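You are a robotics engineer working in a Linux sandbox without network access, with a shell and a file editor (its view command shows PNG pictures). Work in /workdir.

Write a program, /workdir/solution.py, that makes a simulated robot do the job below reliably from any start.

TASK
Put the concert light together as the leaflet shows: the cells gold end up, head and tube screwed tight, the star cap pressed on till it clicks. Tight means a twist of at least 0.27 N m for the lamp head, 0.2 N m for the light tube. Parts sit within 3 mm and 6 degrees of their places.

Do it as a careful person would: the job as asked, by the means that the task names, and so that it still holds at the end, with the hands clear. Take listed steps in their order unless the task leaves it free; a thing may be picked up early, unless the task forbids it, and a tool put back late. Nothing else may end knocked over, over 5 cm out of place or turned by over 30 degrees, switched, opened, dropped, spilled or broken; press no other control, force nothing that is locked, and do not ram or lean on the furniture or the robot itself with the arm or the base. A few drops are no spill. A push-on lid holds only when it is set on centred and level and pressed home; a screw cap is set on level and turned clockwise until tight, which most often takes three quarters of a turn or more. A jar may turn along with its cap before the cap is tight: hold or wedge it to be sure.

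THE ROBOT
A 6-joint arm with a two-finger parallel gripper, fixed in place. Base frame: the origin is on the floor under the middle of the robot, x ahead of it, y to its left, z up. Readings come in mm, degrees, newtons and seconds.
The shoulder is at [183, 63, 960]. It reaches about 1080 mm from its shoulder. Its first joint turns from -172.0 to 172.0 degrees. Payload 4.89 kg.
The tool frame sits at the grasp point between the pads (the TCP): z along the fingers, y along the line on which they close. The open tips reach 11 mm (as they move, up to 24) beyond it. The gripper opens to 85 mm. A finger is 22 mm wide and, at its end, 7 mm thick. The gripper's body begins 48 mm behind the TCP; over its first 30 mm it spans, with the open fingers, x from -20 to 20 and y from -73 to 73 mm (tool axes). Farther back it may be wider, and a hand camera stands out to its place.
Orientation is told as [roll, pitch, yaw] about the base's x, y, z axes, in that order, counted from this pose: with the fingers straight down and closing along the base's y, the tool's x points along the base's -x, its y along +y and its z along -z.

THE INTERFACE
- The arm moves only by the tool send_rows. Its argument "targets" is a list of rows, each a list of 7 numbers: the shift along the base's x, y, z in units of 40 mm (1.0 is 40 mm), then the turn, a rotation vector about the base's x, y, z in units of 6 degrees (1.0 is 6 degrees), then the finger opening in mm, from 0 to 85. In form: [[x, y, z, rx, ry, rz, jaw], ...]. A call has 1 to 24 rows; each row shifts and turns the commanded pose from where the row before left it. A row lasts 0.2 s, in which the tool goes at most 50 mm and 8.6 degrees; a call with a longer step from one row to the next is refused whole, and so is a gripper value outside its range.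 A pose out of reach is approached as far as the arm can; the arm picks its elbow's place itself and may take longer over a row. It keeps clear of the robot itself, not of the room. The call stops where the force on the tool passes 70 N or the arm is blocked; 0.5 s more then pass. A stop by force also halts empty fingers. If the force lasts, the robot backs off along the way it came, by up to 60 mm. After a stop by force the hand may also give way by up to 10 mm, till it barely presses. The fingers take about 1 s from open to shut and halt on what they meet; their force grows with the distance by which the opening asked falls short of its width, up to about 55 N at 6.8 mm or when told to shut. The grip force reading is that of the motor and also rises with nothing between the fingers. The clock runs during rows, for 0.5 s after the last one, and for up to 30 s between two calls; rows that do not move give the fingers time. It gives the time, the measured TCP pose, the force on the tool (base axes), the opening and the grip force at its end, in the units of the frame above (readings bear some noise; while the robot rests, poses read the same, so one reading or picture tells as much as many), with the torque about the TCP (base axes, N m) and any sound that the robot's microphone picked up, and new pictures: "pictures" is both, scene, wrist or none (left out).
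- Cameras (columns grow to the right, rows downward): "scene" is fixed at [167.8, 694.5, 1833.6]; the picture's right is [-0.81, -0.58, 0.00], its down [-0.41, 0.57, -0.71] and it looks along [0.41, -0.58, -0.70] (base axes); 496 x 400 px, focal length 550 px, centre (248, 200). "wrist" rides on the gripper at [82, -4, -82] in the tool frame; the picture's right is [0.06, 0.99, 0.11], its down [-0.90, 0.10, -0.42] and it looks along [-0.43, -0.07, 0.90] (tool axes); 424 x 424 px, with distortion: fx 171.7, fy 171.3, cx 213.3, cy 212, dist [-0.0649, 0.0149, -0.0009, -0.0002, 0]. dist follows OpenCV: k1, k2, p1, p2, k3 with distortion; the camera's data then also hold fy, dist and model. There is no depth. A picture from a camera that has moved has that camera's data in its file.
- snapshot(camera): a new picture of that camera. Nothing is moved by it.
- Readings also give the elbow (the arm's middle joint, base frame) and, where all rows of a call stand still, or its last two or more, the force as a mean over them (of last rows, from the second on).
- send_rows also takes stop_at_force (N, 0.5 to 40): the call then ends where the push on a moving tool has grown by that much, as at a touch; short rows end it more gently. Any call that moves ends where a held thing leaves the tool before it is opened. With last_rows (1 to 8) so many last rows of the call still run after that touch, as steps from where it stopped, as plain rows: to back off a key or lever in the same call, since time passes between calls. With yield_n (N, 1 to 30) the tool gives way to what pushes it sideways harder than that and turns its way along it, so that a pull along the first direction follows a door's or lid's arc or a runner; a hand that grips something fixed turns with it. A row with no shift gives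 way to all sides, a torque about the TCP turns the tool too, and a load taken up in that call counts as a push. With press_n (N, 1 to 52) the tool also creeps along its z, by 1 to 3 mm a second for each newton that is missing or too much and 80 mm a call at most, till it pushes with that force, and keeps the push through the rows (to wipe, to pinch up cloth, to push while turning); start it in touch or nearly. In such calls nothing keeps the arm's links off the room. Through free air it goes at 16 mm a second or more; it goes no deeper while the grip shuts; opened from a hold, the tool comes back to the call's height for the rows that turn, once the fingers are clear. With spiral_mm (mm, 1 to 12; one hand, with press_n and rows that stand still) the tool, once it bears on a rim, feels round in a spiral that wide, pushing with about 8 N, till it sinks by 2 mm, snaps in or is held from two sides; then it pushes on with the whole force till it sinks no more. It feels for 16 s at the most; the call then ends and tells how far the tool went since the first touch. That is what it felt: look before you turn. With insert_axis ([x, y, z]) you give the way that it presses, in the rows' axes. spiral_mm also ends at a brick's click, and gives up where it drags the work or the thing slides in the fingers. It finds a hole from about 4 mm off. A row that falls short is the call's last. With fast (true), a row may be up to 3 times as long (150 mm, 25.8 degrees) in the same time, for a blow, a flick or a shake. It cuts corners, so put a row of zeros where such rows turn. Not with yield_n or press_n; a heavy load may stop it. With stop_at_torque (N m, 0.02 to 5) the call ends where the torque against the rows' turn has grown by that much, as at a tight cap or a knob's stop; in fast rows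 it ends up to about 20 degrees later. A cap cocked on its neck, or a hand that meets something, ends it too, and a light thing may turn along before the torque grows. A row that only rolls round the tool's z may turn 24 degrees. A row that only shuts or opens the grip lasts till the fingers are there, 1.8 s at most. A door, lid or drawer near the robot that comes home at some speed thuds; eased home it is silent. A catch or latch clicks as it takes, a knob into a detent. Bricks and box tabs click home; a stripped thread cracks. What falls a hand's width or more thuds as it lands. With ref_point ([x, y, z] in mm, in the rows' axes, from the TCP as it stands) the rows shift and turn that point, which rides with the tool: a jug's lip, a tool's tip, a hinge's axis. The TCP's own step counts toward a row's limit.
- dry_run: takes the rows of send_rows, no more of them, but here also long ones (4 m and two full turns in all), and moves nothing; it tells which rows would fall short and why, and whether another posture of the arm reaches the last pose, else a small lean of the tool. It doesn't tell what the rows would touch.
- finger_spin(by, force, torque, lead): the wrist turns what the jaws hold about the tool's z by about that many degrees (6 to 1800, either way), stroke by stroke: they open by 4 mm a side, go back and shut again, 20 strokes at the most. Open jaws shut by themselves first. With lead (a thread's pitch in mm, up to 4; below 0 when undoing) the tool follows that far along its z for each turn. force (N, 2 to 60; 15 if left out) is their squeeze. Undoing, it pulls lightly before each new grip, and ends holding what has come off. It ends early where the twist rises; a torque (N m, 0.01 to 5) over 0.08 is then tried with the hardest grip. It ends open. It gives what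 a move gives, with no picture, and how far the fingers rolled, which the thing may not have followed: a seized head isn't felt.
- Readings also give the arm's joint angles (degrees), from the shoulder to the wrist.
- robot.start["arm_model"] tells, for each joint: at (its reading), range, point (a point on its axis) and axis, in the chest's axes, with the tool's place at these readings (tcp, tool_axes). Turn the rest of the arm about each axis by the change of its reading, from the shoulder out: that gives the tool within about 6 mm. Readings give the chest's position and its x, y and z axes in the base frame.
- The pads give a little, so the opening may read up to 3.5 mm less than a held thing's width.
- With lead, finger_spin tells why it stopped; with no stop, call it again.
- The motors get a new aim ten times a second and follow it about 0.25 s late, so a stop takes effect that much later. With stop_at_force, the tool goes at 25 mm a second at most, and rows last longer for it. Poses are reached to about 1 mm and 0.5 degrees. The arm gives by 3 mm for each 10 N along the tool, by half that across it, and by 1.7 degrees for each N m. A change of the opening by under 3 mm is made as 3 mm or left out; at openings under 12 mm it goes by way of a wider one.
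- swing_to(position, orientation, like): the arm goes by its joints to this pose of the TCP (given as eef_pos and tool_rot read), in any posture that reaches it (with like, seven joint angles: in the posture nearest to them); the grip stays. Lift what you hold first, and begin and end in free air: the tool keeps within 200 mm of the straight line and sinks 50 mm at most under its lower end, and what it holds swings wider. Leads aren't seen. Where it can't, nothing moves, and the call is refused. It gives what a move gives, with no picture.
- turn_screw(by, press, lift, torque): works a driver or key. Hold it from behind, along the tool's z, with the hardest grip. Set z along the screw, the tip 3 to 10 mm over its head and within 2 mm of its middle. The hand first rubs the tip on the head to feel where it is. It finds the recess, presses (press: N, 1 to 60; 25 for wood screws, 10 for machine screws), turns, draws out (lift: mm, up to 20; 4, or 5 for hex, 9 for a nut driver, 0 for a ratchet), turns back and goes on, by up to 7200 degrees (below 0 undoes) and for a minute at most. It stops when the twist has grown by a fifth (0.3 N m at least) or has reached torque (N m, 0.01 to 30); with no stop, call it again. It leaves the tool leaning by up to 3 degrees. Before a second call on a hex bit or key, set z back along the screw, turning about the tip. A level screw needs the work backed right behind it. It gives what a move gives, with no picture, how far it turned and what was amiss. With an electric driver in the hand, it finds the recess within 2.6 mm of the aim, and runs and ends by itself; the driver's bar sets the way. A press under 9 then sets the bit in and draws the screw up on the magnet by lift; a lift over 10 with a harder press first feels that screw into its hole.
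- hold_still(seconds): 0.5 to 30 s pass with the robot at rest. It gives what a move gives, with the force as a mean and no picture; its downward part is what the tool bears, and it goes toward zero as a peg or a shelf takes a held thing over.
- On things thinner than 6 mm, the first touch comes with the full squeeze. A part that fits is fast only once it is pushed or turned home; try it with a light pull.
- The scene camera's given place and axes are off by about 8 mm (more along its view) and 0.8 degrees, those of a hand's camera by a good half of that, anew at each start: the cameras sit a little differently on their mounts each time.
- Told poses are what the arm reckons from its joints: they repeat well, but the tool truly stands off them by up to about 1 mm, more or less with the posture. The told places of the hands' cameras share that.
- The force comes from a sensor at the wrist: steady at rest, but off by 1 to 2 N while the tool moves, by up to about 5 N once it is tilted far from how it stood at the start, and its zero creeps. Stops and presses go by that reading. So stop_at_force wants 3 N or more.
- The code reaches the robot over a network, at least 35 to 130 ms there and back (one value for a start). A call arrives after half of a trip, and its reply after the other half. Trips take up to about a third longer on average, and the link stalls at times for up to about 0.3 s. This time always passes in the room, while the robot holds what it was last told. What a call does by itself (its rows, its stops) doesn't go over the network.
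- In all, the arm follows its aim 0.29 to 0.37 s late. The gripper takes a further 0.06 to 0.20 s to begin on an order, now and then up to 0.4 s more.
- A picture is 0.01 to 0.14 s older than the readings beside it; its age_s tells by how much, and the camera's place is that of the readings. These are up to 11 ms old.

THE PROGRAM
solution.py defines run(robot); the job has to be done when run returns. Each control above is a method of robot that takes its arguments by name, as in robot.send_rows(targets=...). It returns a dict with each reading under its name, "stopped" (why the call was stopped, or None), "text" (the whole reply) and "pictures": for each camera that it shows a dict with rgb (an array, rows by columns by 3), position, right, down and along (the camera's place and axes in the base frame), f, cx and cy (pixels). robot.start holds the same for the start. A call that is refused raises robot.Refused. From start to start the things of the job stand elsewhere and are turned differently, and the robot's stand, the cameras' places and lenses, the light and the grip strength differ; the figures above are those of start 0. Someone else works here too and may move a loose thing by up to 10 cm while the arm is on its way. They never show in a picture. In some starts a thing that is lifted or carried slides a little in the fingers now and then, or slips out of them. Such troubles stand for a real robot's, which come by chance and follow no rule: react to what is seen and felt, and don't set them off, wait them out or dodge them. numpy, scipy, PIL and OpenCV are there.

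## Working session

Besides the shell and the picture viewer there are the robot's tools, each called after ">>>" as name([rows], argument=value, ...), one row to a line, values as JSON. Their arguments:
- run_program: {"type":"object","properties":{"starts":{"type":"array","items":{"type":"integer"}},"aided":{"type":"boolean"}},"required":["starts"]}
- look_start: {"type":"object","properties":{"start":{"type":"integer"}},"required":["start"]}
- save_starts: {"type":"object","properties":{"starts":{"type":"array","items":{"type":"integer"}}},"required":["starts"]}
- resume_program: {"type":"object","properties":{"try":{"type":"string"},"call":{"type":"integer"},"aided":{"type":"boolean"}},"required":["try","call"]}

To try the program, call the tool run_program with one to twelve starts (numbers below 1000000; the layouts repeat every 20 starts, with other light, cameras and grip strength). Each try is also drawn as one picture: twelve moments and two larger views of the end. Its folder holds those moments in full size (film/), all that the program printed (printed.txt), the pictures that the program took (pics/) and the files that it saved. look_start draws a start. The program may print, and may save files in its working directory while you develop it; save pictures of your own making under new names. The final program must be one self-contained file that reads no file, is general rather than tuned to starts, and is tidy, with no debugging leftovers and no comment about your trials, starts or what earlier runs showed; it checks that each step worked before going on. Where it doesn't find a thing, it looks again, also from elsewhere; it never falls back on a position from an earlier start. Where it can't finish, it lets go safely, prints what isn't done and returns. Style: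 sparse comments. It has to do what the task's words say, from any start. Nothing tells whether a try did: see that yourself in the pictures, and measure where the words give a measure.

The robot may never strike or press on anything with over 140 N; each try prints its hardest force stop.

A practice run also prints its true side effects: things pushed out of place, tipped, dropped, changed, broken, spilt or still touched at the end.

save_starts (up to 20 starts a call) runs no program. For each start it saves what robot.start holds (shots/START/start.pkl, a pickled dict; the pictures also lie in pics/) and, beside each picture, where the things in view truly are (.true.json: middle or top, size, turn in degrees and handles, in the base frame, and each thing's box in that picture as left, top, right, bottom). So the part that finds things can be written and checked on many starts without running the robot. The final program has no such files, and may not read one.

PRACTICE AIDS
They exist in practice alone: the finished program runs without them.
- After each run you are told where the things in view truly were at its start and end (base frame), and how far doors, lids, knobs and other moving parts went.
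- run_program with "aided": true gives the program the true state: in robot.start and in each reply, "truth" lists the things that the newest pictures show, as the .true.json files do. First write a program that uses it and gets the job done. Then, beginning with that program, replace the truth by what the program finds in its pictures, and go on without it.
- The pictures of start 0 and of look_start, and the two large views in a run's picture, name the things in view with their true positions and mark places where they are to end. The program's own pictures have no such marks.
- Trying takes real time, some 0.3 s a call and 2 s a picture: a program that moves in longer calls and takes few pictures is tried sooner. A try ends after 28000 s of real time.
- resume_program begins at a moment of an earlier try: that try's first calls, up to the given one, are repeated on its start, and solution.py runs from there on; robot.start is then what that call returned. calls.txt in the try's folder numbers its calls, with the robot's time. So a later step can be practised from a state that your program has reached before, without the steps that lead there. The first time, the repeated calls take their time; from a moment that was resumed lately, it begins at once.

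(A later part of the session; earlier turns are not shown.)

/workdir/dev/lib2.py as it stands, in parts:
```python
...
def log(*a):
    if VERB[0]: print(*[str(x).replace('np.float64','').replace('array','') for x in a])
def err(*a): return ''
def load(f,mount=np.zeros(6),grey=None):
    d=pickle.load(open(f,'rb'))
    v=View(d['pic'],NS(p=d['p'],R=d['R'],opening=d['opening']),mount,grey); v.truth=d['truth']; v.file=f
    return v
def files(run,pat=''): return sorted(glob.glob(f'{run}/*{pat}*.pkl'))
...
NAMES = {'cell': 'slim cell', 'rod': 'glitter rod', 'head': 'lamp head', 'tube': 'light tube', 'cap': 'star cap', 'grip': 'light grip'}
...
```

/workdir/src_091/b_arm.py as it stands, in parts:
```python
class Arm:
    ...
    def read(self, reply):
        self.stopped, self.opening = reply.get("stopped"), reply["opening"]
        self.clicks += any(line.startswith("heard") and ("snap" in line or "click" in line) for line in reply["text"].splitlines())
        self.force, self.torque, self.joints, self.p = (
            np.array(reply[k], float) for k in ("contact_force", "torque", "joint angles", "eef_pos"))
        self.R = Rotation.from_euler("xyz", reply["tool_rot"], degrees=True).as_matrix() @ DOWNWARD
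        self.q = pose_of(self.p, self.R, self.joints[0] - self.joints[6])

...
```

```bash
cd /workdir && for k in head rod tube cap; do for d in runs/095_start* runs/091_start*; do echo -n "$d "; grep "inspect $k" $d/log.txt | head -1 | sed 's/np.float64//g; s/array//g' | cut -c1-120; done; done
```

```text
runs/095_start10 [374]    inspect head [-1.17  0.94  0.02] spin 0 0.52 0.62 err [ 0.3  0.2 -0.5] tilt 0
runs/095_start11 [433]    inspect head [-0.86  0.25  0.1 ] spin 0 0.58 0.55 err [-0.2 -0.4 -0.2] tilt 0
runs/095_start12 [348]    inspect head [-0.31  1.07  0.34] spin 0 0.56 0.6 err [-0.6  0.  -0.2] tilt 0
runs/095_start13 [524]    inspect head [-0.7  -0.19  0.37] spin 0 0.59 0.61 err [-0.  -0.7  0.3] tilt 0
runs/095_start15 [373]    inspect head [-0.36  0.94  0.59] spin 0 0.56 0.53 err [0.3 0.2 1.1] tilt 0
runs/095_start16 [364]    inspect head [-1.11  0.72 -0.25] spin 0 0.58 0.62 err [-0.7 -0.1  0.7] tilt 0
runs/095_start17 [444]    inspect head [-0.3   0.59 -0.1 ] spin 0 0.61 0.6 err [0.4 0.3 0.7] tilt 0
runs/095_start2 [438]    inspect head [-0.01  0.5  -1.26] spin 0 0.43 0.62 err [-0.2  0.1 -0.6] tilt 0
runs/095_start3 [410]    inspect head [-0.38 -0.22 -1.44] spin 0 0.47 0.63 err [ 0.5  0.9 -0.9] tilt 0
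runs/095_start5 [469]    inspect head [-1.08  0.29 -0.09] spin 0 0.48 0.62 err [ 0.2  0.1 -0.9] tilt 0
runs/095_start6 [506]    inspect head [-1.58  0.9  -0.42] spin 0 0.52 0.61 err [-1.3  0.1 -0.9] tilt 0
runs/095_start7 [345]    inspect head [1.28 0.76 1.18] spin 0 0.59 0.5 err [0.6 0.  0.8] tilt 0
runs/091_start0 [3315]    inspect head [-1.38  0.48 -0.48] spin 0 0.52 0.64 err [ 0.2 -0.1 -0.1] tilt 0
runs/091_start19 [2937]    inspect head [-0.63  0.32  0.21] spin 0 0.58 0.64 err [-0.6  0.5 -0.2] tilt 0
runs/091_start2 [2436]    inspect head [-0.64  0.53  3.54] spin 0 0.41 0.62 err [-1.3 -0.  -0.9] tilt 0
runs/091_start3 runs/091_start4 [574]    inspect head [ 0.47 -0.04  0.21] spin 0 0.53 0.64 err [-0.   0.4  0. ] tilt 0
runs/091_start6 [955]    inspect head [-1.8   1.01 -0.43] spin 0 0.53 0.62 err [-0.6  0.1 -1.1] tilt 0
runs/091_start8 [3518]    inspect head [-0.75  1.12  0.44] spin 0 0.59 0.63 err [ 0.3 -0.4  0.5] tilt 0
runs/091_start9 [640]    inspect head [-1.03  1.24  0.17] spin 0 0.5 0.61 err [ 0.2  0.2 -0.2] tilt 0
runs/095_start10 [421]    inspect rod [ 0.63 -0.19 -2.21] spin 0 0.46 0.91 err [ 1.1  0.8 -2.8] tilt 0
runs/095_start11 [479]    inspect rod [ 0.64  0.27 -1.57] spin 0 0.55 0.92 err [ 0.9 -0.6 -1.7] tilt 0
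runs/095_start12 [396]    inspect rod [-0.31  0.76 -0.82] spin 0 0.55 0.88 err [-0.4 -0.9 -1.3] tilt 0
runs/095_start13 [570]    inspect rod [-0.27  0.29 -0.55] spin 0 0.52 0.93 err [-0.4 -0.6 -0.3] tilt 0
runs/095_start15 [426]    inspect rod [ 1.5  -0.46  0.18] spin 0 0.49 0.92 err [1.  0.6 0.2] tilt 0
runs/095_start16 [412]    inspect rod [ 0.45 -0.4  -1.96] spin 0 0.54 0.86 err [-0.3 -0.6 -1.8] tilt 0
runs/095_start17 [497]    inspect rod [-0.58  0.12 -1.14] spin 0 0.55 0.93 err [-0.2  0.3 -0.7] tilt 0
runs/095_start2 [486]    inspect rod [ 1.33  0.4  -2.81] spin 0 0.39 0.86 err [ 0.1 -0.5 -3. ] tilt 0
runs/095_start3 [458]    inspect rod [ 0.21 -1.13 -2.15] spin 0 0.42 0.91 err [ 0.6  0.3 -2.7] tilt 0
runs/095_start5 [523]    inspect rod [-1.32 -0.23 -4.15] spin 0 0.48 0.93 err [-0.7 -0.8 -4.4] tilt 0
runs/095_start6 [553]    inspect rod [-0.43  0.39 -2.71] spin 0 0.49 0.9 err [-1.8 -0.2 -2.9] tilt 0
runs/095_start7 [397]    inspect rod [ 1.62 -0.18  0.88] spin 0 0.55 0.94 err [ 0.4  1.2 -0.3] tilt 0
runs/091_start0 [3362]    inspect rod [-0.02 -0.04 -2.22] spin 0 0.43 0.91 err [-1.3  0.3 -1.7] tilt 0
runs/091_start19 [2983]    inspect rod [-0.5   0.24 -1.01] spin 0 0.53 0.95 err [ 0.3  0.3 -1.9] tilt 0
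runs/091_start2 runs/091_start3 runs/091_start4 [600]    inspect rod [ 0.33 -0.42 -0.8 ] spin 0 0.13 -0.0 err [   4.3 -194.4  113.9] tilt 0
runs/091_start6 [978]    inspect rod [-0.04 -0.82  2.5 ] spin 0 0.12 0.0 err [130.9 -79.8 111.9] tilt 0
runs/091_start8 [3572]    inspect rod [0.64 0.09 0.13] spin 0 0.54 0.89 err [0.5 0.6 0.2] tilt 0
runs/091_start9 [666]    inspect rod [1.64 1.94 2.93] spin 0 0.14 0.0 err [  72.4 -171.3  110.6] tilt 0
runs/095_start10 [544]    inspect tube [ 0.44 -0.14 -0.21] spin 0 0.51 0.38 err [ 0.6  0.6 -0.3] tilt 0
runs/095_start11 [608]    inspect tube [-0.48  0.64  0.05] spin 0 0.52 0.27 err [ 0.6 -0.2 -0.5] tilt 0
runs/095_start12 [531]    inspect tube [-0.52  0.29  1.06] spin 0 0.48 0.24 err [-0.3 -0.3  0.3] tilt 0
runs/095_start13 [714]    inspect tube [-0.62  0.99  0.15] spin 0 0.61 0.36 err [ 0.3 -0.6 -0.3] tilt 0
runs/095_start15 [790]    inspect tube [ 0.44 -2.31  3.91] spin 0 0.17 0.06 err [  36.2 -161.8  115.4] tilt 0
runs/095_start16 [538]    inspect tube [ 0.16 -0.8  -0.4 ] spin 0 0.57 0.36 err [ 0.4  0.3 -0.2] tilt 0
runs/095_start17 [632]    inspect tube [-1.23 -0.77  0.3 ] spin 0 0.55 0.29 err [0.4 0.8 0.7] tilt 0
runs/095_start2 [690]    inspect tube [ 0.19  0.25 -1.15] spin 0 0.47 0.36 err [-0.1 -0.8 -1.8] tilt 0
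runs/095_start3 [601]    inspect tube [-1.33 -0.53 -0.84] spin 0 0.52 0.25 err [ 0.4  0.5 -1. ] tilt 0
runs/095_start5 [675]    inspect tube [-0.6   0.66 -1.11] spin 0 0.48 0.25 err [ 0.4 -0.  -1.4] tilt 0
runs/095_start6 [679]    inspect tube [-0.66 -0.51 -0.76] spin 0 0.48 0.34 err [-0.9 -0.3 -1.2] tilt 0
runs/095_start7 [562]    inspect tube [ 1.5  -0.3   2.96] spin 0 0.57 0.28 err [0.7 0.8 2.3] tilt 0
runs/091_start0 [3533]    inspect tube [ 0.34 -0.81 -0.32] spin 0 0.53 0.46 err [-0.2 -0.4  0. ] tilt 0
runs/091_start19 [3120]    inspect tube [-0.4   0.14  0.73] spin 0 0.62 0.44 err [-0.7  0.4  0.5] tilt 0
runs/091_start2 runs/091_start3 runs/091_start4 [844]    inspect tube [-0.35 -1.41  0.94] spin 0 0.55 0.24 err [ 0.6  0.1 -0.4] tilt 0
runs/091_start6 runs/091_start8 [3721]    inspect tube [ 1.72 -0.86  1.28] spin 0 0.51 0.47 err [ 0.9 -0.3  1. ] tilt 0
runs/091_start9 [870]    inspect tube [1.27 0.22 0.83] spin 0 0.47 0.41 err [-0.3  0.   0. ] tilt 0
runs/095_start10 [595]    inspect cap [0.27 0.02 0.07] spin 0 0.47 0.76 err [-0.3  0.4 -0.9] tilt 0
runs/095_start11 [698]    inspect cap [ 0.58 -0.3  -0.39] spin 0 0.56 0.77 err [ 0.1 -0.3 -1.4] tilt 0
runs/095_start12 [593]    inspect cap [ 0.44 -0.29 -0.39] spin 0 0.54 0.77 err [ 0.1 -0.7 -1. ] tilt 0
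runs/095_start13 [771]    inspect cap [ 0.53 -0.4   0.13] spin 0 0.57 0.8 err [-0.2  0.  -0.8] tilt 0
runs/095_start15 [999]    inspect cap [ 0.22  0.17 -0.34] spin 0 0.5 0.78 err [0.5 0.2 0. ] tilt 0
runs/095_start16 [593]    inspect cap [ 0.51 -0.49 -0.38] spin 0 0.54 0.77 err [-0.1 -0.3 -0.8] tilt 0
runs/095_start17 [691]    inspect cap [ 0.41 -0.29 -0.43] spin 0 0.58 0.79 err [-0.2  0.3 -0.7] tilt 0
runs/095_start2 [749]    inspect cap [-0.3   0.39 -0.3 ] spin 0 0.41 0.78 err [-0.4 -0.6 -1.2] tilt 0
runs/095_start3 [690]    inspect cap [ 0.06 -0.29 -0.16] spin 0 0.51 0.79 err [ 0.2  0.1 -1.8] tilt 0
runs/095_start5 [728]    inspect cap [ 0.42 -0.09 -0.2 ] spin 0 0.5 0.79 err [ 0.6 -0.1 -1.7] tilt 0
runs/095_start6 [726]    inspect cap [ 0.39 -0.13 -0.24] spin 0 0.53 0.81 err [-0.6 -0.5 -1.4] tilt 0
runs/095_start7 runs/091_start0 [3620]    inspect cap [ 0.26 -0.09 -0.42] spin 0 0.52 0.8 err [ 0.2 -0.5 -1.4] tilt 0
runs/091_start19 [3181]    inspect cap [ 0.23 -0.31 -0.34] spin 0 0.55 0.79 err [-0.4 -0.2 -1.1] tilt 0
runs/091_start2 runs/091_start3 runs/091_start4 [902]    inspect cap [-0.03 -0.15  0.03] spin 0 0.58 0.8 err [ 0.6 -0.2 -1.4] tilt 0
runs/091_start6 runs/091_start8 [3774]    inspect cap [ 0.15 -0.05  0.15] spin 0 0.55 0.81 err [ 0.2 -0.7  0.1] tilt 0
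runs/091_start9 [932]    inspect cap [0.43 0.03 0.01] spin 0 0.53 0.73 err [ 0.1  1.  -0.7] tilt 0
```

```bash
cd /workdir && for d in runs/095_start*; do echo "== $d $(grep -o 'scale [0-9.]* table [0-9.]*' $d/log.txt | tail -1)"; grep -h "pressed to\|sunk \|touch at" $d/log.txt | sed 's/np.float64//g; s/array//g' | awk '{ if ($2=="sunk") printf "%s:%s/%s ", $3,$4,$6; else if ($2=="touch") printf "t%s ", $4; else printf "p%s | ", $4 } END {print ""}'; done; sed -n '/DONE mount rod/,/DONE mount tube/p' runs/095_start15/log.txt | sed 's/np.float64//g; s/array//g' | cut -c1-130 | head -90
```

```text
== runs/095_start10 scale 0.945 table 738.1
cell:10.6/10.4 t1.8 p1.6 | cell:11.0/10.4 t2.1 p1.6 | cell:9.6/10.4 t1.7 p1.5 | head:6.7/7.6 rod:9.8/9.4 t0.7 p0.6 | tube:4.6/5.7 cap:4.8/4.7 t3.2 p1.3 | 
== runs/095_start11 scale 0.964 table 738.5
cell:11.1/10.6 t1.5 p1.4 | cell:10.6/10.6 t1.1 p0.8 | cell:11.2/10.6 t1.1 p0.7 | head:-0.2/7.7 head:7.0/7.7 rod:8.3/9.6 t0.3 p0.2 | tube:4.7/5.8 cap:4.5/4.8 t2.5 p0.6 | 
== runs/095_start12 scale 0.992 table 746.8
cell:10.9/10.9 t1.1 p0.8 | cell:11.6/10.9 t1.1 p0.9 | cell:10.9/10.9 t1.0 p0.7 | head:7.2/7.9 rod:10.3/9.9 t1.1 p0.9 | tube:5.4/6.0 cap:5.2/5.0 t2.3 p-0.3 | 
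== runs/095_start13 scale 0.927 table 749.7
cell:10.3/10.2 t1.4 p1.0 | cell:10.2/10.2 t1.3 p0.8 | cell:9.9/10.2 t0.9 p0.5 | head:-0.5/7.4 head:-0.6/7.4 head:-0.8/7.4 head:6.9/7.4 rod:7.5/9.3 t0.6 p0.5 | tube:4.7/5.6 cap:4.4/4.6 t2.6 p1.0 | 
== runs/095_start15 scale 0.945 table 741.4
cell:10.6/10.4 t1.4 p1.2 | cell:10.5/10.4 t1.4 p1.3 | cell:10.6/10.4 t2.0 p1.7 | head:6.3/7.6 rod:5.8/9.4 t2.6 p2.1 | tube:2.4/5.7 tube:2.5/5.7 tube:2.4/5.7 tube:2.4/5.7 tube:-1.5/5.7 tube:-1.3/5.7 tube:-1.7/5.7 tube:-1.6/5.7 tube:-2.6/5.7 tube:-2.4/5.7 tube:-2.7/5.7 tube:1.7/5.7 tube:2.9/5.7 tube:3.0/5.7 tube:2.7/5.7 tube:2.7/5.7 tube:2.7/5.7 tube:2.7/5.7 tube:2.7/5.7 tube:2.7/5.7 tube:2.4/5.7 tube:2.4/5.7 tube:2.2/5.7 tube:-2.2/5.7 tube:-1.4/5.7 tube:3.5/5.7 cap:5.2/4.7 t2.5 p0.8 | 
== runs/095_start16 scale 1.038 table 732.8
cell:11.1/11.4 t1.0 p0.8 | cell:11.0/11.4 t0.8 p0.7 | cell:11.6/11.4 t0.8 p0.6 | head:7.7/8.3 rod:9.9/10.4 t-0.1 p-0.4 | tube:6.0/6.2 cap:5.2/5.2 t2.2 p0.3 | 
== runs/095_start17 scale 1.026 table 747.6
cell:11.2/11.3 t0.9 p0.7 | cell:11.5/11.3 t0.7 p0.6 | cell:11.4/11.3 t0.8 p0.4 | head:8.5/8.2 rod:11.5/10.3 t0.2 p0.1 | tube:0.4/6.2 cap:4.9/5.1 t2.2 p0.5 | 
== runs/095_start2 scale 0.97 table 736.4
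cell:10.3/10.7 t1.0 p0.8 | cell:11.0/10.7 t1.6 p1.1 | cell:11.2/10.7 t1.1 p0.8 | head:7.2/7.8 rod:9.5/9.7 t-0.4 p-0.5 | tube:5.2/5.8 cap:5.0/4.8 t2.4 p0.7 | 
== runs/095_start3 scale 1.086 table 731.1
cell:11.9/11.9 t1.4 p1.4 | cell:12.1/11.9 t1.6 p1.1 | cell:11.4/11.9 t0.9 p0.6 | head:8.0/8.7 rod:11.7/10.9 t-0.0 p-0.1 | tube:5.3/6.5 cap:4.6/5.4 t2.7 p1.2 | 
== runs/095_start5 scale 1.024 table 734.9
cell:11.2/11.3 t2.3 p2.0 | cell:11.9/11.3 t2.7 p1.9 | cell:11.4/11.3 t2.2 p1.8 | head:-1.0/8.2 head:-1.0/8.2 head:6.3/8.2 rod:10.3/10.2 t0.5 p0.4 | tube:5.6/6.1 cap:4.8/5.1 t3.4 p1.7 | 
== runs/095_start6 scale 0.991 table 734.9
cell:10.5/10.9 t0.8 p0.6 | cell:10.9/10.9 t1.0 p0.9 | cell:11.2/10.9 t0.7 p0.5 | head:-0.0/7.9 head:0.1/7.9 head:8.1/7.9 rod:9.3/9.9 t-0.3 p-0.3 | tube:6.4/5.9 cap:5.4/5.0 t2.2 p0.4 | 
== runs/095_start7 scale 0.964 table 747.1
cell:10.5/10.6 t1.4 p0.9 | cell:11.1/10.6 t1.3 p1.1 | cell:10.5/10.6 t1.6 p1.2 | head:6.1/7.7 rod:8.1/9.6 t2.7 p2.0 | tube:0.6/5.8 tube:0.8/5.8 tube:6.2/5.8 
[426] DONE mount rod
[435]    spot ['tube'] [((1.01), ([ 509.9, -479.9,  793.8]), ([0., 0., 1.]))]
[435] found tube err [0.9 0.1 1.8] tilt 0
[438]    still [0.04 0.37 0.  ] 0.59 [0.52]
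[441]    still [0.85 0.21 0.  ] 0.61 [0.48]
[442]    gripped tube 32.3 of 31.7 [ 0.18 -0.46 94.66] [ 0.  0. -1.]
[447]    in hand tube [-0.01  0.06 -0.46] 0.75 err [ 0.1 -0.1  1.5] tilt 0
[452]    in hand tube [-0.02  0.15  0.7 ] 0.83 err [0.3 0.1 1.3] tilt 0
[464]    sunk tube 2.4 of 5.7 off [ 0.55 -0.52]
[468]      felt [ 0.23  0.27 10.8 ] [-26.54  21.25]
[475]    sunk tube 2.5 of 5.7 off [ 0.1  -0.24]
[479]      felt [-1.    0.33 11.63] [-4.26  7.02]
[486]    sunk tube 2.4 of 5.7 off [0.03 0.17]
[490]      felt [-0.63  0.43 11.  ] [-1.33 12.28]
[496]    sunk tube 2.4 of 5.7 off [-0.72  0.31]
[500]      felt [-0.63 -0.47 11.7 ] [-6.18 12.24]
[503]    in hand tube [ 0.04  0.12 -0.6 ] 0.87 err [ 0.6 -0.2  2. ] tilt 1
[512]    sunk tube -1.5 of 5.7 off [-0.03  0.92]
[516]      felt [0.37 0.87 9.77] [-23.08 -23.96]
[529]    sunk tube -1.3 of 5.7 off [-0.92  0.18]
[533]      felt [-0.23  0.93  9.23] [ 17.18 -21.92]
[544]    sunk tube -1.7 of 5.7 off [0.43 0.86]
[548]      felt [-0.23 -0.93  8.8 ] [-17.81  34.61]
[558]    sunk tube -1.6 of 5.7 off [0.05 0.71]
[562]      felt [0.63 0.   9.47] [-26.32  -2.58]
[565]    in hand tube [0.13 0.06 1.12] 0.84 err [-0.2  1.1  1.3] tilt 1
[570]    sunk tube -2.6 of 5.7 off [-0.7   0.53]
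[574]      felt [-0.27 -0.17  5.27] [-6.77  5.75]
[581]    sunk tube -2.4 of 5.7 off [-1.    1.08]
[593]    sunk tube -2.7 of 5.7 off [-1.36  0.45]
[597]      felt [-0.87  0.33  8.83] [15.78 16.04]
[605]    sunk tube 1.7 of 5.7 off [-0.15  1.48]
[613]    in hand tube [-0.    0.06 -1.03] 0.84 err [0.4 0.1 1.8] tilt 1
[621]    sunk tube 2.9 of 5.7 off [-1.48  1.52]
[625]      felt [-0.33 -0.1  10.9 ] [-5.39 24.32]
[638]    sunk tube 3.0 of 5.7 off [-1.57  1.89]
[642]      felt [-0.87  1.27 12.07] [  4.98 -10.33]
[651]    sunk tube 2.7 of 5.7 off [-1.    1.78]
[655]      felt [-0.77 -0.13  7.8 ] [24.5  4.1]
[663]    sunk tube 2.7 of 5.7 off [-0.6   2.18]
[667]      felt [0.03 0.97 9.07] [  4.92 -11.72]
[670]    in hand tube [0.08 0.08 0.08] 0.84 err [0.1 0.6 1.2] tilt 1
[676]    sunk tube 2.7 of 5.7 off [-0.76  1.98]
[680]      felt [0.33 0.23 8.07] [-9.96  4.39]
[687]    sunk tube 2.7 of 5.7 off [-0.69  1.06]
[691]      felt [-0.57  0.03  8.4 ] [ 2.17 13.17]
[702]    sunk tube 2.7 of 5.7 off [-2.19  1.62]
[706]      felt [-0.8   1.03  6.83] [ 0.73 -8.77]
[714]    sunk tube 2.7 of 5.7 off [-0.63  1.99]
[718]      felt [-0.7   0.13  8.3 ] [35.72  5.59]
[721]    in hand tube [0.11 0.14 0.4 ] 0.83 err [-0.2 -0.3  1.3] tilt 1
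[727]    sunk tube 2.4 of 5.7 off [0.18 2.07]
[731]      felt [1.07 0.97 8.47] [-29.73  -0.98]
[740]    sunk tube 2.4 of 5.7 off [-0.69  1.74]
[744]      felt [-0.67  0.77  8.8 ] [-3.43  3.73]
[750]    sunk tube 2.2 of 5.7 off [-0.51  2.35]
[754]      felt [-0.03 -0.03  7.67] [ 7.97 11.77]
[767]    sunk tube -2.2 of 5.7 off [0.07 2.66]
[771]      felt [ 0.17 -1.3   9.37] [-24.45  35.82]
[772] SETBACK the tube did not go into its seat
[778]    set down 0.8485320221217307 [-0.2 -0.2  0. ] stopped in row 11: the force on the tool changed by as much as was asked; th
[790]    inspect tube [ 0.44 -2.31  3.91] spin 0 0.17 0.06 err [  36.2 -161.8  115.4] tilt 0
[800]    spot ['tube'] [((1.1), ([ 481.2, -150.5,  793.4]), ([0., 0., 1.])), ((0.49), ([ 494.2, -155.5,  791.6]), ([0., 0., 1.]))]
[800] found tube err [ 0.2 -0.5  1.4] tilt 0
[803]    still [ 0.18  0.24 -0.  ] 0.64 [0.61]
[806]    still [1.08 0.22 0.01] 0.62 [0.58]
[807]    gripped tube 32.3 of 31.7 [-0.92  0.31 94.53] [ 0.01 -0.   -1.  ]
[812]    in hand tube [ 0.08  0.19 -1.26] 0.69 err [0.7 0.4 1. ] tilt 0
[816]    in hand tube [0.1  0.29 0.49] 0.8 err [ 0.2 -0.2  0. ] tilt 0
[828]    sunk tube -1.4 of 5.7 off [-0.04  0.17]
[832]      felt [-1.33 -0.87  9.83] [26.81  9.35]
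[841]    sunk tube 3.5 of 5.7 off [ 0.29 -0.36]
[843]    placed tube rel -131 low 173
[852]    stroke tube 300 1.1 tw -0.01 rel -71 low 173
[864]    stroke tube 300 1.2 tw 0.04 rel -10 low 172
[875]    stroke tube 300 1.4 tw 0.03 rel 52 low 171
[886]    stroke tube 300 1.2 tw 0.11 rel 133 low 150
[897]    stroke tube 300 0.1 tw 0.14 rel 126 low -143
[905]    wedge tube 22
[913]      twist 5 0.21 lean 4.6 rel 124 low -145 1.3 0.1
[917]      twist 5 0.27 lean 6.0 rel 121 low -147 1.4 0.1
[919]      twist 5 0.47 lean 6.1 rel 121 low -151 1.5 0.2
[921]      twist 5 0.51 lean 6.0 rel 122 low -156 1.5 0.2
[935]    inspect tube [1.32 0.33 2.46] spin 0 0.51 0.43 err [0.3 0.3 1.9] tilt 0
[935] DONE mount tube
```

```bash
cd /workdir && ls runs/095_start15 | head -80 | tr '\n' ' '; cat dev/lib2.py
```

```text
000_prepare.survey.pkl 001_prepare.survey.pkl 002_prepare.survey.pkl 003_prepare.survey.pkl 004_prepare.survey.pkl 005_prepare.survey.pkl 006_prepare.survey.circle.pkl 007_prepare.survey.circle.pkl 008_prepare.survey.circle.pkl 009_prepare.ready.find.pkl 010_prepare.ready.find.pkl 011_prepare.ready.find.pkl 012_prepare.ready.pick.pkl 013_prepare.ready.pick.pkl 014_prepare.ready.find.pkl 015_prepare.ready.find.pkl 016_prepare.ready.find.pkl 017_prepare.inspect.circle.pkl 018_prepare.inspect.circle.pkl 019_prepare.inspect.circle.pkl 020_mount.ready.find.pkl 021_mount.ready.find.pkl 022_mount.ready.find.pkl 023_mount.pick.still_there.pkl 024_mount.pick.still_there.pkl 025_mount.place.insert.pkl 026_mount.place.insert.pkl 027_mount.confirm.inspect.pkl 028_mount.confirm.inspect.pkl 029_mount.confirm.inspect.pkl 030_mount.ready.find.pkl 031_mount.ready.find.pkl 032_mount.ready.find.pkl 033_mount.pick.still_there.pkl 034_mount.pick.still_there.pkl 035_mount.place.insert.pkl 036_mount.place.insert.pkl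 037_mount.confirm.inspect.pkl 038_mount.confirm.inspect.pkl 039_mount.confirm.inspect.pkl 040_mount.ready.find.pkl 041_mount.ready.find.pkl 042_mount.ready.find.pkl 043_mount.pick.still_there.pkl 044_mount.pick.still_there.pkl 045_mount.place.insert.pkl 046_mount.place.insert.pkl 047_mount.confirm.inspect.pkl 048_mount.confirm.inspect.pkl 049_mount.confirm.inspect.pkl 050_mount.ready.find.pkl 051_mount.ready.find.pkl 052_mount.ready.find.pkl 053_mount.pick.still_there.pkl 054_mount.pick.still_there.pkl 055_mount.place.insert.pkl 056_mount.place.insert.pkl 057_mount.confirm.inspect.pkl 058_mount.confirm.inspect.pkl 059_mount.confirm.inspect.pkl 060_mount.ready.find.pkl 061_mount.ready.find.pkl 062_mount.ready.find.pkl 063_mount.pick.still_there.pkl 064_mount.pick.still_there.pkl 065_mount.place.insert.pkl 066_mount.place.insert.pkl 067_mount.confirm.inspect.pkl 068_mount.confirm.inspect.pkl 069_mount.confirm.inspect.pkl 070_mount.ready.find.pkl 071_mount.ready.find.pkl 072_mount.ready.find.pkl 073_mount.pick.still_there.pkl 074_mount.pick.still_there.pkl 075_mount.place.insert.pkl 076_mount.place.insert.pkl 077_mount.place.insert.pkl 078_mount.place.insert.pkl 079_mount.place.insert.pkl import pickle,glob,sys,time,os,json
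from types import SimpleNamespace as NS
from PIL import Image
for f in ('a_head','b_arm','c_room','d_part','e_view','f_sight','g_job'):
    exec(compile(open(f'/workdir/src/{f}.py').read(),f,'exec'))
np.set_printoptions(precision=2,suppress=True,linewidth=200)
VERB=[False]
def log(*a):
    if VERB[0]: print(*[str(x).replace('np.float64','').replace('array','') for x in a])
def err(*a): return ''
def load(f,mount=np.zeros(6),grey=None):
    d=pickle.load(open(f,'rb'))
    v=View(d['pic'],NS(p=d['p'],R=d['R'],opening=d['opening']),mount,grey); v.truth=d['truth']; v.file=f
    return v
def files(run,pat=''): return sorted(glob.glob(f'{run}/*{pat}*.pkl'))
def save(rows,name='m1'):
    w=max(r.shape[1] for r in rows)
    Image.fromarray(np.vstack([np.pad(r,((0,0),(0,w-r.shape[1]),(0,0))) for r in rows]).astype(np.uint8)).save(f'/workdir/pics/{name}.png')
NAMES = {'cell': 'slim cell', 'rod': 'glitter rod', 'head': 'lamp head', 'tube': 'light tube', 'cap': 'star cap', 'grip': 'light grip'}
def truth(V,name):
    best=[]
    for v in V[::-1]:
        T=[t for t in v.truth or [] if t['name']==NAMES.get(name,name)]
        if len(T)>len(best): best=T
    return best
def crop(v,c,half,size=200,marks=None,gamma=.7):
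    p=v.project(np.array(c,float)); h=half*v.K[0,0]/((c-v.eye)@v.frame[2]); k=size/2/h
    A=np.array([[k,0,size/2-.5-k*p[0]],[0,k,size/2-.5-k*p[1]]])
    im=cv2.warpAffine((255*(v.rgb/255)**gamma).astype(np.uint8),A,(size,size),flags=cv2.INTER_CUBIC)
    if marks is not None:
        for x,y in (v.project(marks)*k+A[:,2]).round().astype(int):
            if 0<=x<size-1 and 0<=y<size-1: im[y:y+1+(size>250),x:x+1+(size>250)]=[255,255,0]
    return im
def shown_pts(p,v,others=()):
    P=p.outline(v.eye)[0]; h=p.covers(P,v.eye,-.15).any(0)|((P-p.foot)@p.axis<p.sunk-.01)
    for o in others: h|=o.covers(P,v.eye,.8).any(0)
    return P[~h&(sample(v.free,v.project(P))>.99)]
_MODEL=eval([l for l in open('/workdir/dev/hooks.py') if l.startswith('_MODEL')][0].split('=',1)[1])
def fake_job():
    start={'arm_model':_MODEL,'chest position':[0,0,960.1],'opening':85,'text':'','contact_force':[0,0,0],'torque':[0,0,0],'joint angles':[-62.8,-0.6,0,100.7,100.1,90,-62.8],'eef_pos':[399,-367,1074],'tool_rot':[0,0,0]}
    return Job(NS(start=start))
```

```bash
cd /workdir && cat > dev/sc.py <<'E'
exec(open('dev/lib2.py').read())
import re
for run in sorted(glob.glob('runs/'+sys.argv[1]+'_start*')):
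    F=files(run)
    T={}
    for f in F[:9]:
        for t in pickle.load(open(f,'rb'))['truth'] or []: T[t['name']]=t
    L=open(run+'/log.txt').read()
    s=re.findall(r'scale ([0-9.]+) table ([0-9.]+)',L)[-1]
    m=re.findall(r'bearings (\[.*?\])',L)[-1]
    g={}
    for k,o,w in re.findall(r'gripped (\w+)(?: \d)? ([0-9.]+) of ([0-9.]+)',L): g.setdefault(k,[]).append(float(o))
    G=T['light grip']
    st=G['size'][2]/90
    print(run[-8:],'est',s,'true %.3f'%st,'table %.1f'%(G['centre'][2]-G['size'][2]/2-4*st), {k:(np.round(np.array(v)-T[NAMES[k]]['size'][0],1).tolist()) for k,v in g.items()}, m)
    if run.endswith('15'): print({k:v['size'] for k,v in T.items()})
E
python dev/sc.py 095
```

```text
_start10 est ('0.945', '738.1') true 0.944 table 737.7 {'tube': [-1.3, -1.3], 'cell': [-0.3, -0.3, -0.3], 'head': [-0.8], 'rod': [0.2], 'cap': [-0.8]} [ 0.94  4.42 -4.24  0.    0.36 -0.48]
_start11 est ('0.964', '738.5') true 0.967 table 738.6 {'tube': [-1.6, -1.6, -1.6], 'cell': [0.0, 0.0, 0.0], 'head': [-0.6], 'rod': [0.2], 'cap': [-0.8, 0.0]} [ 1.04  5.35 -7.37  0.08  0.07 -0.23]
_start12 est ('0.992', '746.8') true 1.000 table 747.0 {'tube': [-2.2, -2.2], 'cell': [0.4, 0.4, 0.4], 'head': [-0.6], 'rod': [-0.5], 'cap': [-1.2]} [ 4.6  -5.7  -7.09 -0.03 -0.14 -0.22]
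_start13 est ('0.927', '749.7') true 0.933 table 749.3 {'tube': [-1.8, -1.8], 'cell': [-0.4, -0.4, -0.4], 'head': [-0.3], 'rod': [-0.3], 'cap': [-0.3]} [-2.29  3.89 -5.25 -0.46  0.02  0.11]
_start15 est ('0.945', '741.4') true 0.967 table 739.6 {'tube': [-1.7, -1.7, -1.7], 'cell': [-0.1, -0.1, -0.1], 'head': [-0.6], 'rod': [0.3], 'cap': [-0.4]} [  1.8   -0.84 -12.04  -0.21   0.68  -0.22]
{'slim cell': [10.0, 10.0, 43.0], 'glitter rod': [15.0, 15.0, 92.0], 'lamp head': [37.0, 37.0, 42.0], 'light tube': [34.0, 32.0, 104.0], 'star cap': [32.0, 32.0, 17.0], 'light grip': [33.0, 33.0, 87.0], 'cell holder': [164.0, 53.0, 21.0], 'leaflet': [454.0, 208.0, 287.0]}
_start16 est ('1.038', '732.8') true 1.033 table 732.4 {'tube': [-1.6, -1.6], 'cell': [-0.2, -0.2, -0.2], 'head': [-0.7], 'rod': [-0.6], 'cap': [-1.0]} [ 3.71  4.57  0.2  -0.15  0.38 -0.25]
_start17 est ('1.026', '747.6') true 1.033 table 746.4 {'tube': [-1.7, -1.7, -1.7], 'cell': [-0.6, -0.1, -0.1], 'head': [-0.3], 'rod': [0.4], 'cap': [-0.9]} [ 1.35  1.56 -2.45 -0.39 -0.02  0.13]
5_start2 est ('0.97', '736.4') true 0.956 table 737.2 {'tube': [-2.0, -2.0], 'cell': [-0.1, -0.4, -0.1], 'head': [-0.2], 'rod': [-0.3], 'cap': [-0.3]} [-0.98  3.65 -4.78 -0.25 -0.21 -0.04]
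5_start3 est ('1.086', '731.1') true 1.078 table 731.2 {'tube': [-2.0, -2.0, -2.0], 'cell': [-0.2, 0.3, -0.2], 'head': [-0.2], 'rod': [-0.2], 'cap': [-0.5]} [-2.11 -0.92 -6.06  0.47  0.14 -0.29]
5_start5 est ('1.024', '734.9') true 1.011 table 734.5 {'tube': [-2.8, -3.3, -3.3], 'cell': [-0.5, -0.2, -0.5], 'head': [-0.9], 'rod': [-0.1], 'cap': [-0.5]} [ -0.67   0.73 -10.74   0.24  -0.23   0.12]
5_start6 est ('0.991', '734.9') true 0.989 table 735.5 {'tube': [-0.9, -0.9, -0.9], 'cell': [0.1, 0.3, 0.3], 'head': [0.2], 'rod': [-0.4], 'cap': [-0.6]} [-1.62  3.47 -8.23 -0.06  0.05 -0.09]
5_start7 est ('0.964', '747.1') true 0.989 table 746.5 {'tube': [-2.5, -3.2], 'cell': [0.1, 0.1, 0.5], 'head': [-0.9], 'rod': [-1.0]} [ 4.34  7.09  1.21 -0.24  0.02 -0.48]
```

```bash
cd /workdir && for d in runs/095_start*; do echo -n "${d:9} "; grep -h "in hand\|found" $d/log.txt | sed 's/np.float64//g; s/array//g; s/\[/ /g; s/\]/ /g; s/cell [123]/cell/' | awk '{ if ($2=="found") printf "| %s %s: ", substr($3,1,2),$7; else printf "%.1f(%s) ", $7, $12 } END {print ""}' | cut -c1-420; done
```

```text
start10 | tu -0.3: | tu -0.9: | ce -2.: 0.9(-1.8) 0.1(-1.1) | ce -1.8: -0.1(-1.9) 0.3(-0.9) | ce -1.6: 0.3(-1.1) -0.2(-1.3) | he -0.7: -0.1(-0.6) -0.1(-0.8) | ro -1.1: -0.6(-0.7) 0.4(-1.6) | tu -0.9: 0.2(-1.) 0.1(-0.3) | ca -1.4: -0.1(-1.5) 0.5(-2.3) 
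start11 | tu 0.1: | tu 0.: | tu -0.5: | ce -0.3: -1.6(0.2) 0.7(-2.2) | ce -0.7: -1.6(-0.9) 0.6(-2.3) | ce -0.8: -0.4(-0.9) -0.1(-1.) | he -0.6: 0.9(-0.1) -0.8(0.6) | ro -1.7: 3.4(-1.8) -0.3(1.4) | tu -0.7: 0.3(-0.1) 0.2(0.) | ca -0.5: | ca -0.8: -0.3(-0.7) 0.1(-1.1) 
start12 | tu 0.2: | tu -0.: | ce -0.4: -0.2(-0.6) 0.2(-0.7) | ce -0.6: -0.6(-0.3) -0.0(-1.6) | ce -0.6: -0.2(-0.4) 0.1(-1.1) | he -0.3: -0.3(-0.2) 0.3(-0.1) | ro -0.7: 0.4(-1.1) -0.1(-0.5) | tu -0.2: -0.6(0.4) 0.2(-0.8) | ca -1.2: -0.5(-0.7) 0.2(-1.1) 
start13 | tu 0.4: | tu 0.6: | ce -0.6: -0.6(0.3) -0.2(-0.4) | ce -1.1: 0.3(-1.2) 0.4(-0.5) | ce -0.6: -0.1(0.2) -0.2(0.) | he -0.1: 0.7(-0.1) -0.4(1.3) | ro -1.2: 2.9(-1.6) 0.5(1.) | tu 0.6: -0.2(0.6) 0.4(-0.) | ca 0.1: 0.1(-0.6) -0.5(-0.4) 
start15 | tu 0.9: | tu 1.7: | ce 0.5: -1.6(0.2) 0.2(-1.2) | ce 0.6: -0.4(0.5) -0.1(-0.) | ce 0.5: -0.9(0.5) 0.5(-1.1) | he 1.5: -0.1(1.1) -0.1(0.3) | ro 0.3: 3.7(-0.3) 0.3(2.9) | tu 1.8: -0.5(1.5) 0.7(1.3) -0.6(2.) 1.1(1.3) -1.0(1.8) 0.1(1.2) 0.4(1.3) | tu 1.4: -1.3(1.) 0.5(0.) | ca 0.8: 0.2(-0.7) -0.4(0.) 
start16 | tu 0.3: | tu -0.2: | ce -0.1: -1.0(0.3) 0.2(-1.3) | ce -0.4: -0.8(-0.1) 0.3(-1.) | ce -0.3: 0.8(-0.5) -0.9(0.8) | he 0.2: 0.6(0.1) -0.4(0.4) | ro -0.9: 2.3(-0.9) 0.1(1.5) | tu -0.1: 0.2(-0.) 0.1(0.6) | ca -0.3: 0.3(-0.3) 0.2(-0.5) 
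start17 | tu 0.4: | tu 0.3: | tu 0.1: | ce 0.3: -1.3(0.5) 0.4(-1.) | ce 0.2: -0.9(0.3) 0.0(-0.7) | ce 0.1: -0.1(-0.5) -0.1(-0.5) | he 0.3: -1.0(1.2) 0.3(0.2) | ro -1.: 0.5(-1.2) 0.1(-1.2) | tu -0.: 0.2(0.3) -0.0(0.5) | ca -0.1: 0.2(-0.3) 0.3(0.3) 
start2 | tu -0.: | tu -1.1: | ce -1.4: -0.4(-1.) -0.3(-1.2) | ce -1.5: -1.0(-1.3) 0.6(-2.3) | ce -1.9: -0.2(-1.2) 0.0(-1.5) | he -1.2: -0.2(-1.1) 0.4(-0.9) | ro -3.2: 3.1(-2.4) -0.1(-0.2) | tu -1.2: 1.4(-1.7) -1.0(-0.2) | ca -1.5: -2.3(0.3) 0.6(-2.4) 
start3 | tu -1.: | tu -0.7: | tu -1.: | ce -1.3: 0.0(-1.3) 1.0(-1.1) | ce -0.7: -0.1(-1.5) -0.3(-0.8) | ce -1.: 0.2(-1.7) 0.3(-0.7) | he -1.1: 1.2(-0.5) -0.7(1.) | ro -0.7: 0.3(-0.8) 0.1(-0.8) | tu -0.9: 0.9(-1.5) -0.3(-0.2) | ca -1.4: -0.1(-0.6) 0.8(-0.9) 
start5 | tu -0.9: | tu -0.8: | tu -1.4: | ce -1.1: -0.9(-1.) 0.4(-2.3) | ce -1.4: -0.4(-1.2) -0.5(-1.9) | ce -1.6: -0.2(-1.4) 0.1(-1.8) | he -1.2: 1.5(-1.2) -0.1(-0.) | ro -3.2: 2.0(-3.2) 0.6(-0.9) | tu -1.3: 0.6(-1.9) 0.1(-0.9) | ca -2.: -0.2(-1.6) 0.6(-2.) 
start6 | tu -1.4: | tu -1.3: | tu -1.6: | ce -1.6: 0.4(-1.7) -0.3(-1.7) | ce -1.1: -1.0(-1.8) 0.2(-2.6) | ce -1.1: -0.1(-1.8) -0.5(-1.9) | he -0.8: -0.4(0.2) 0.4(-0.5) | ro -2.5: 1.7(-1.3) 0.2(-0.1) | tu -1.8: 0.1(-1.2) 0.6(-1.1) | ca -0.8: -0.7(-1.2) 0.1(-1.7) 
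start7 | tu 0.1: | tu 1.8: | ce 0.3: -1.1(0.2) 0.4(-1.) | ce 0.8: -1.6(0.8) 0.3(-1.1) | ce 0.6: -0.4(0.3) 0.1(0.3) | he 1.3: -0.8(1.4) 0.3(-0.) | ro 0.5: 0.5(-0.2) 0.1(0.9) | tu 1.5: -4.2(1.6) 0.5(-2.3) 
```

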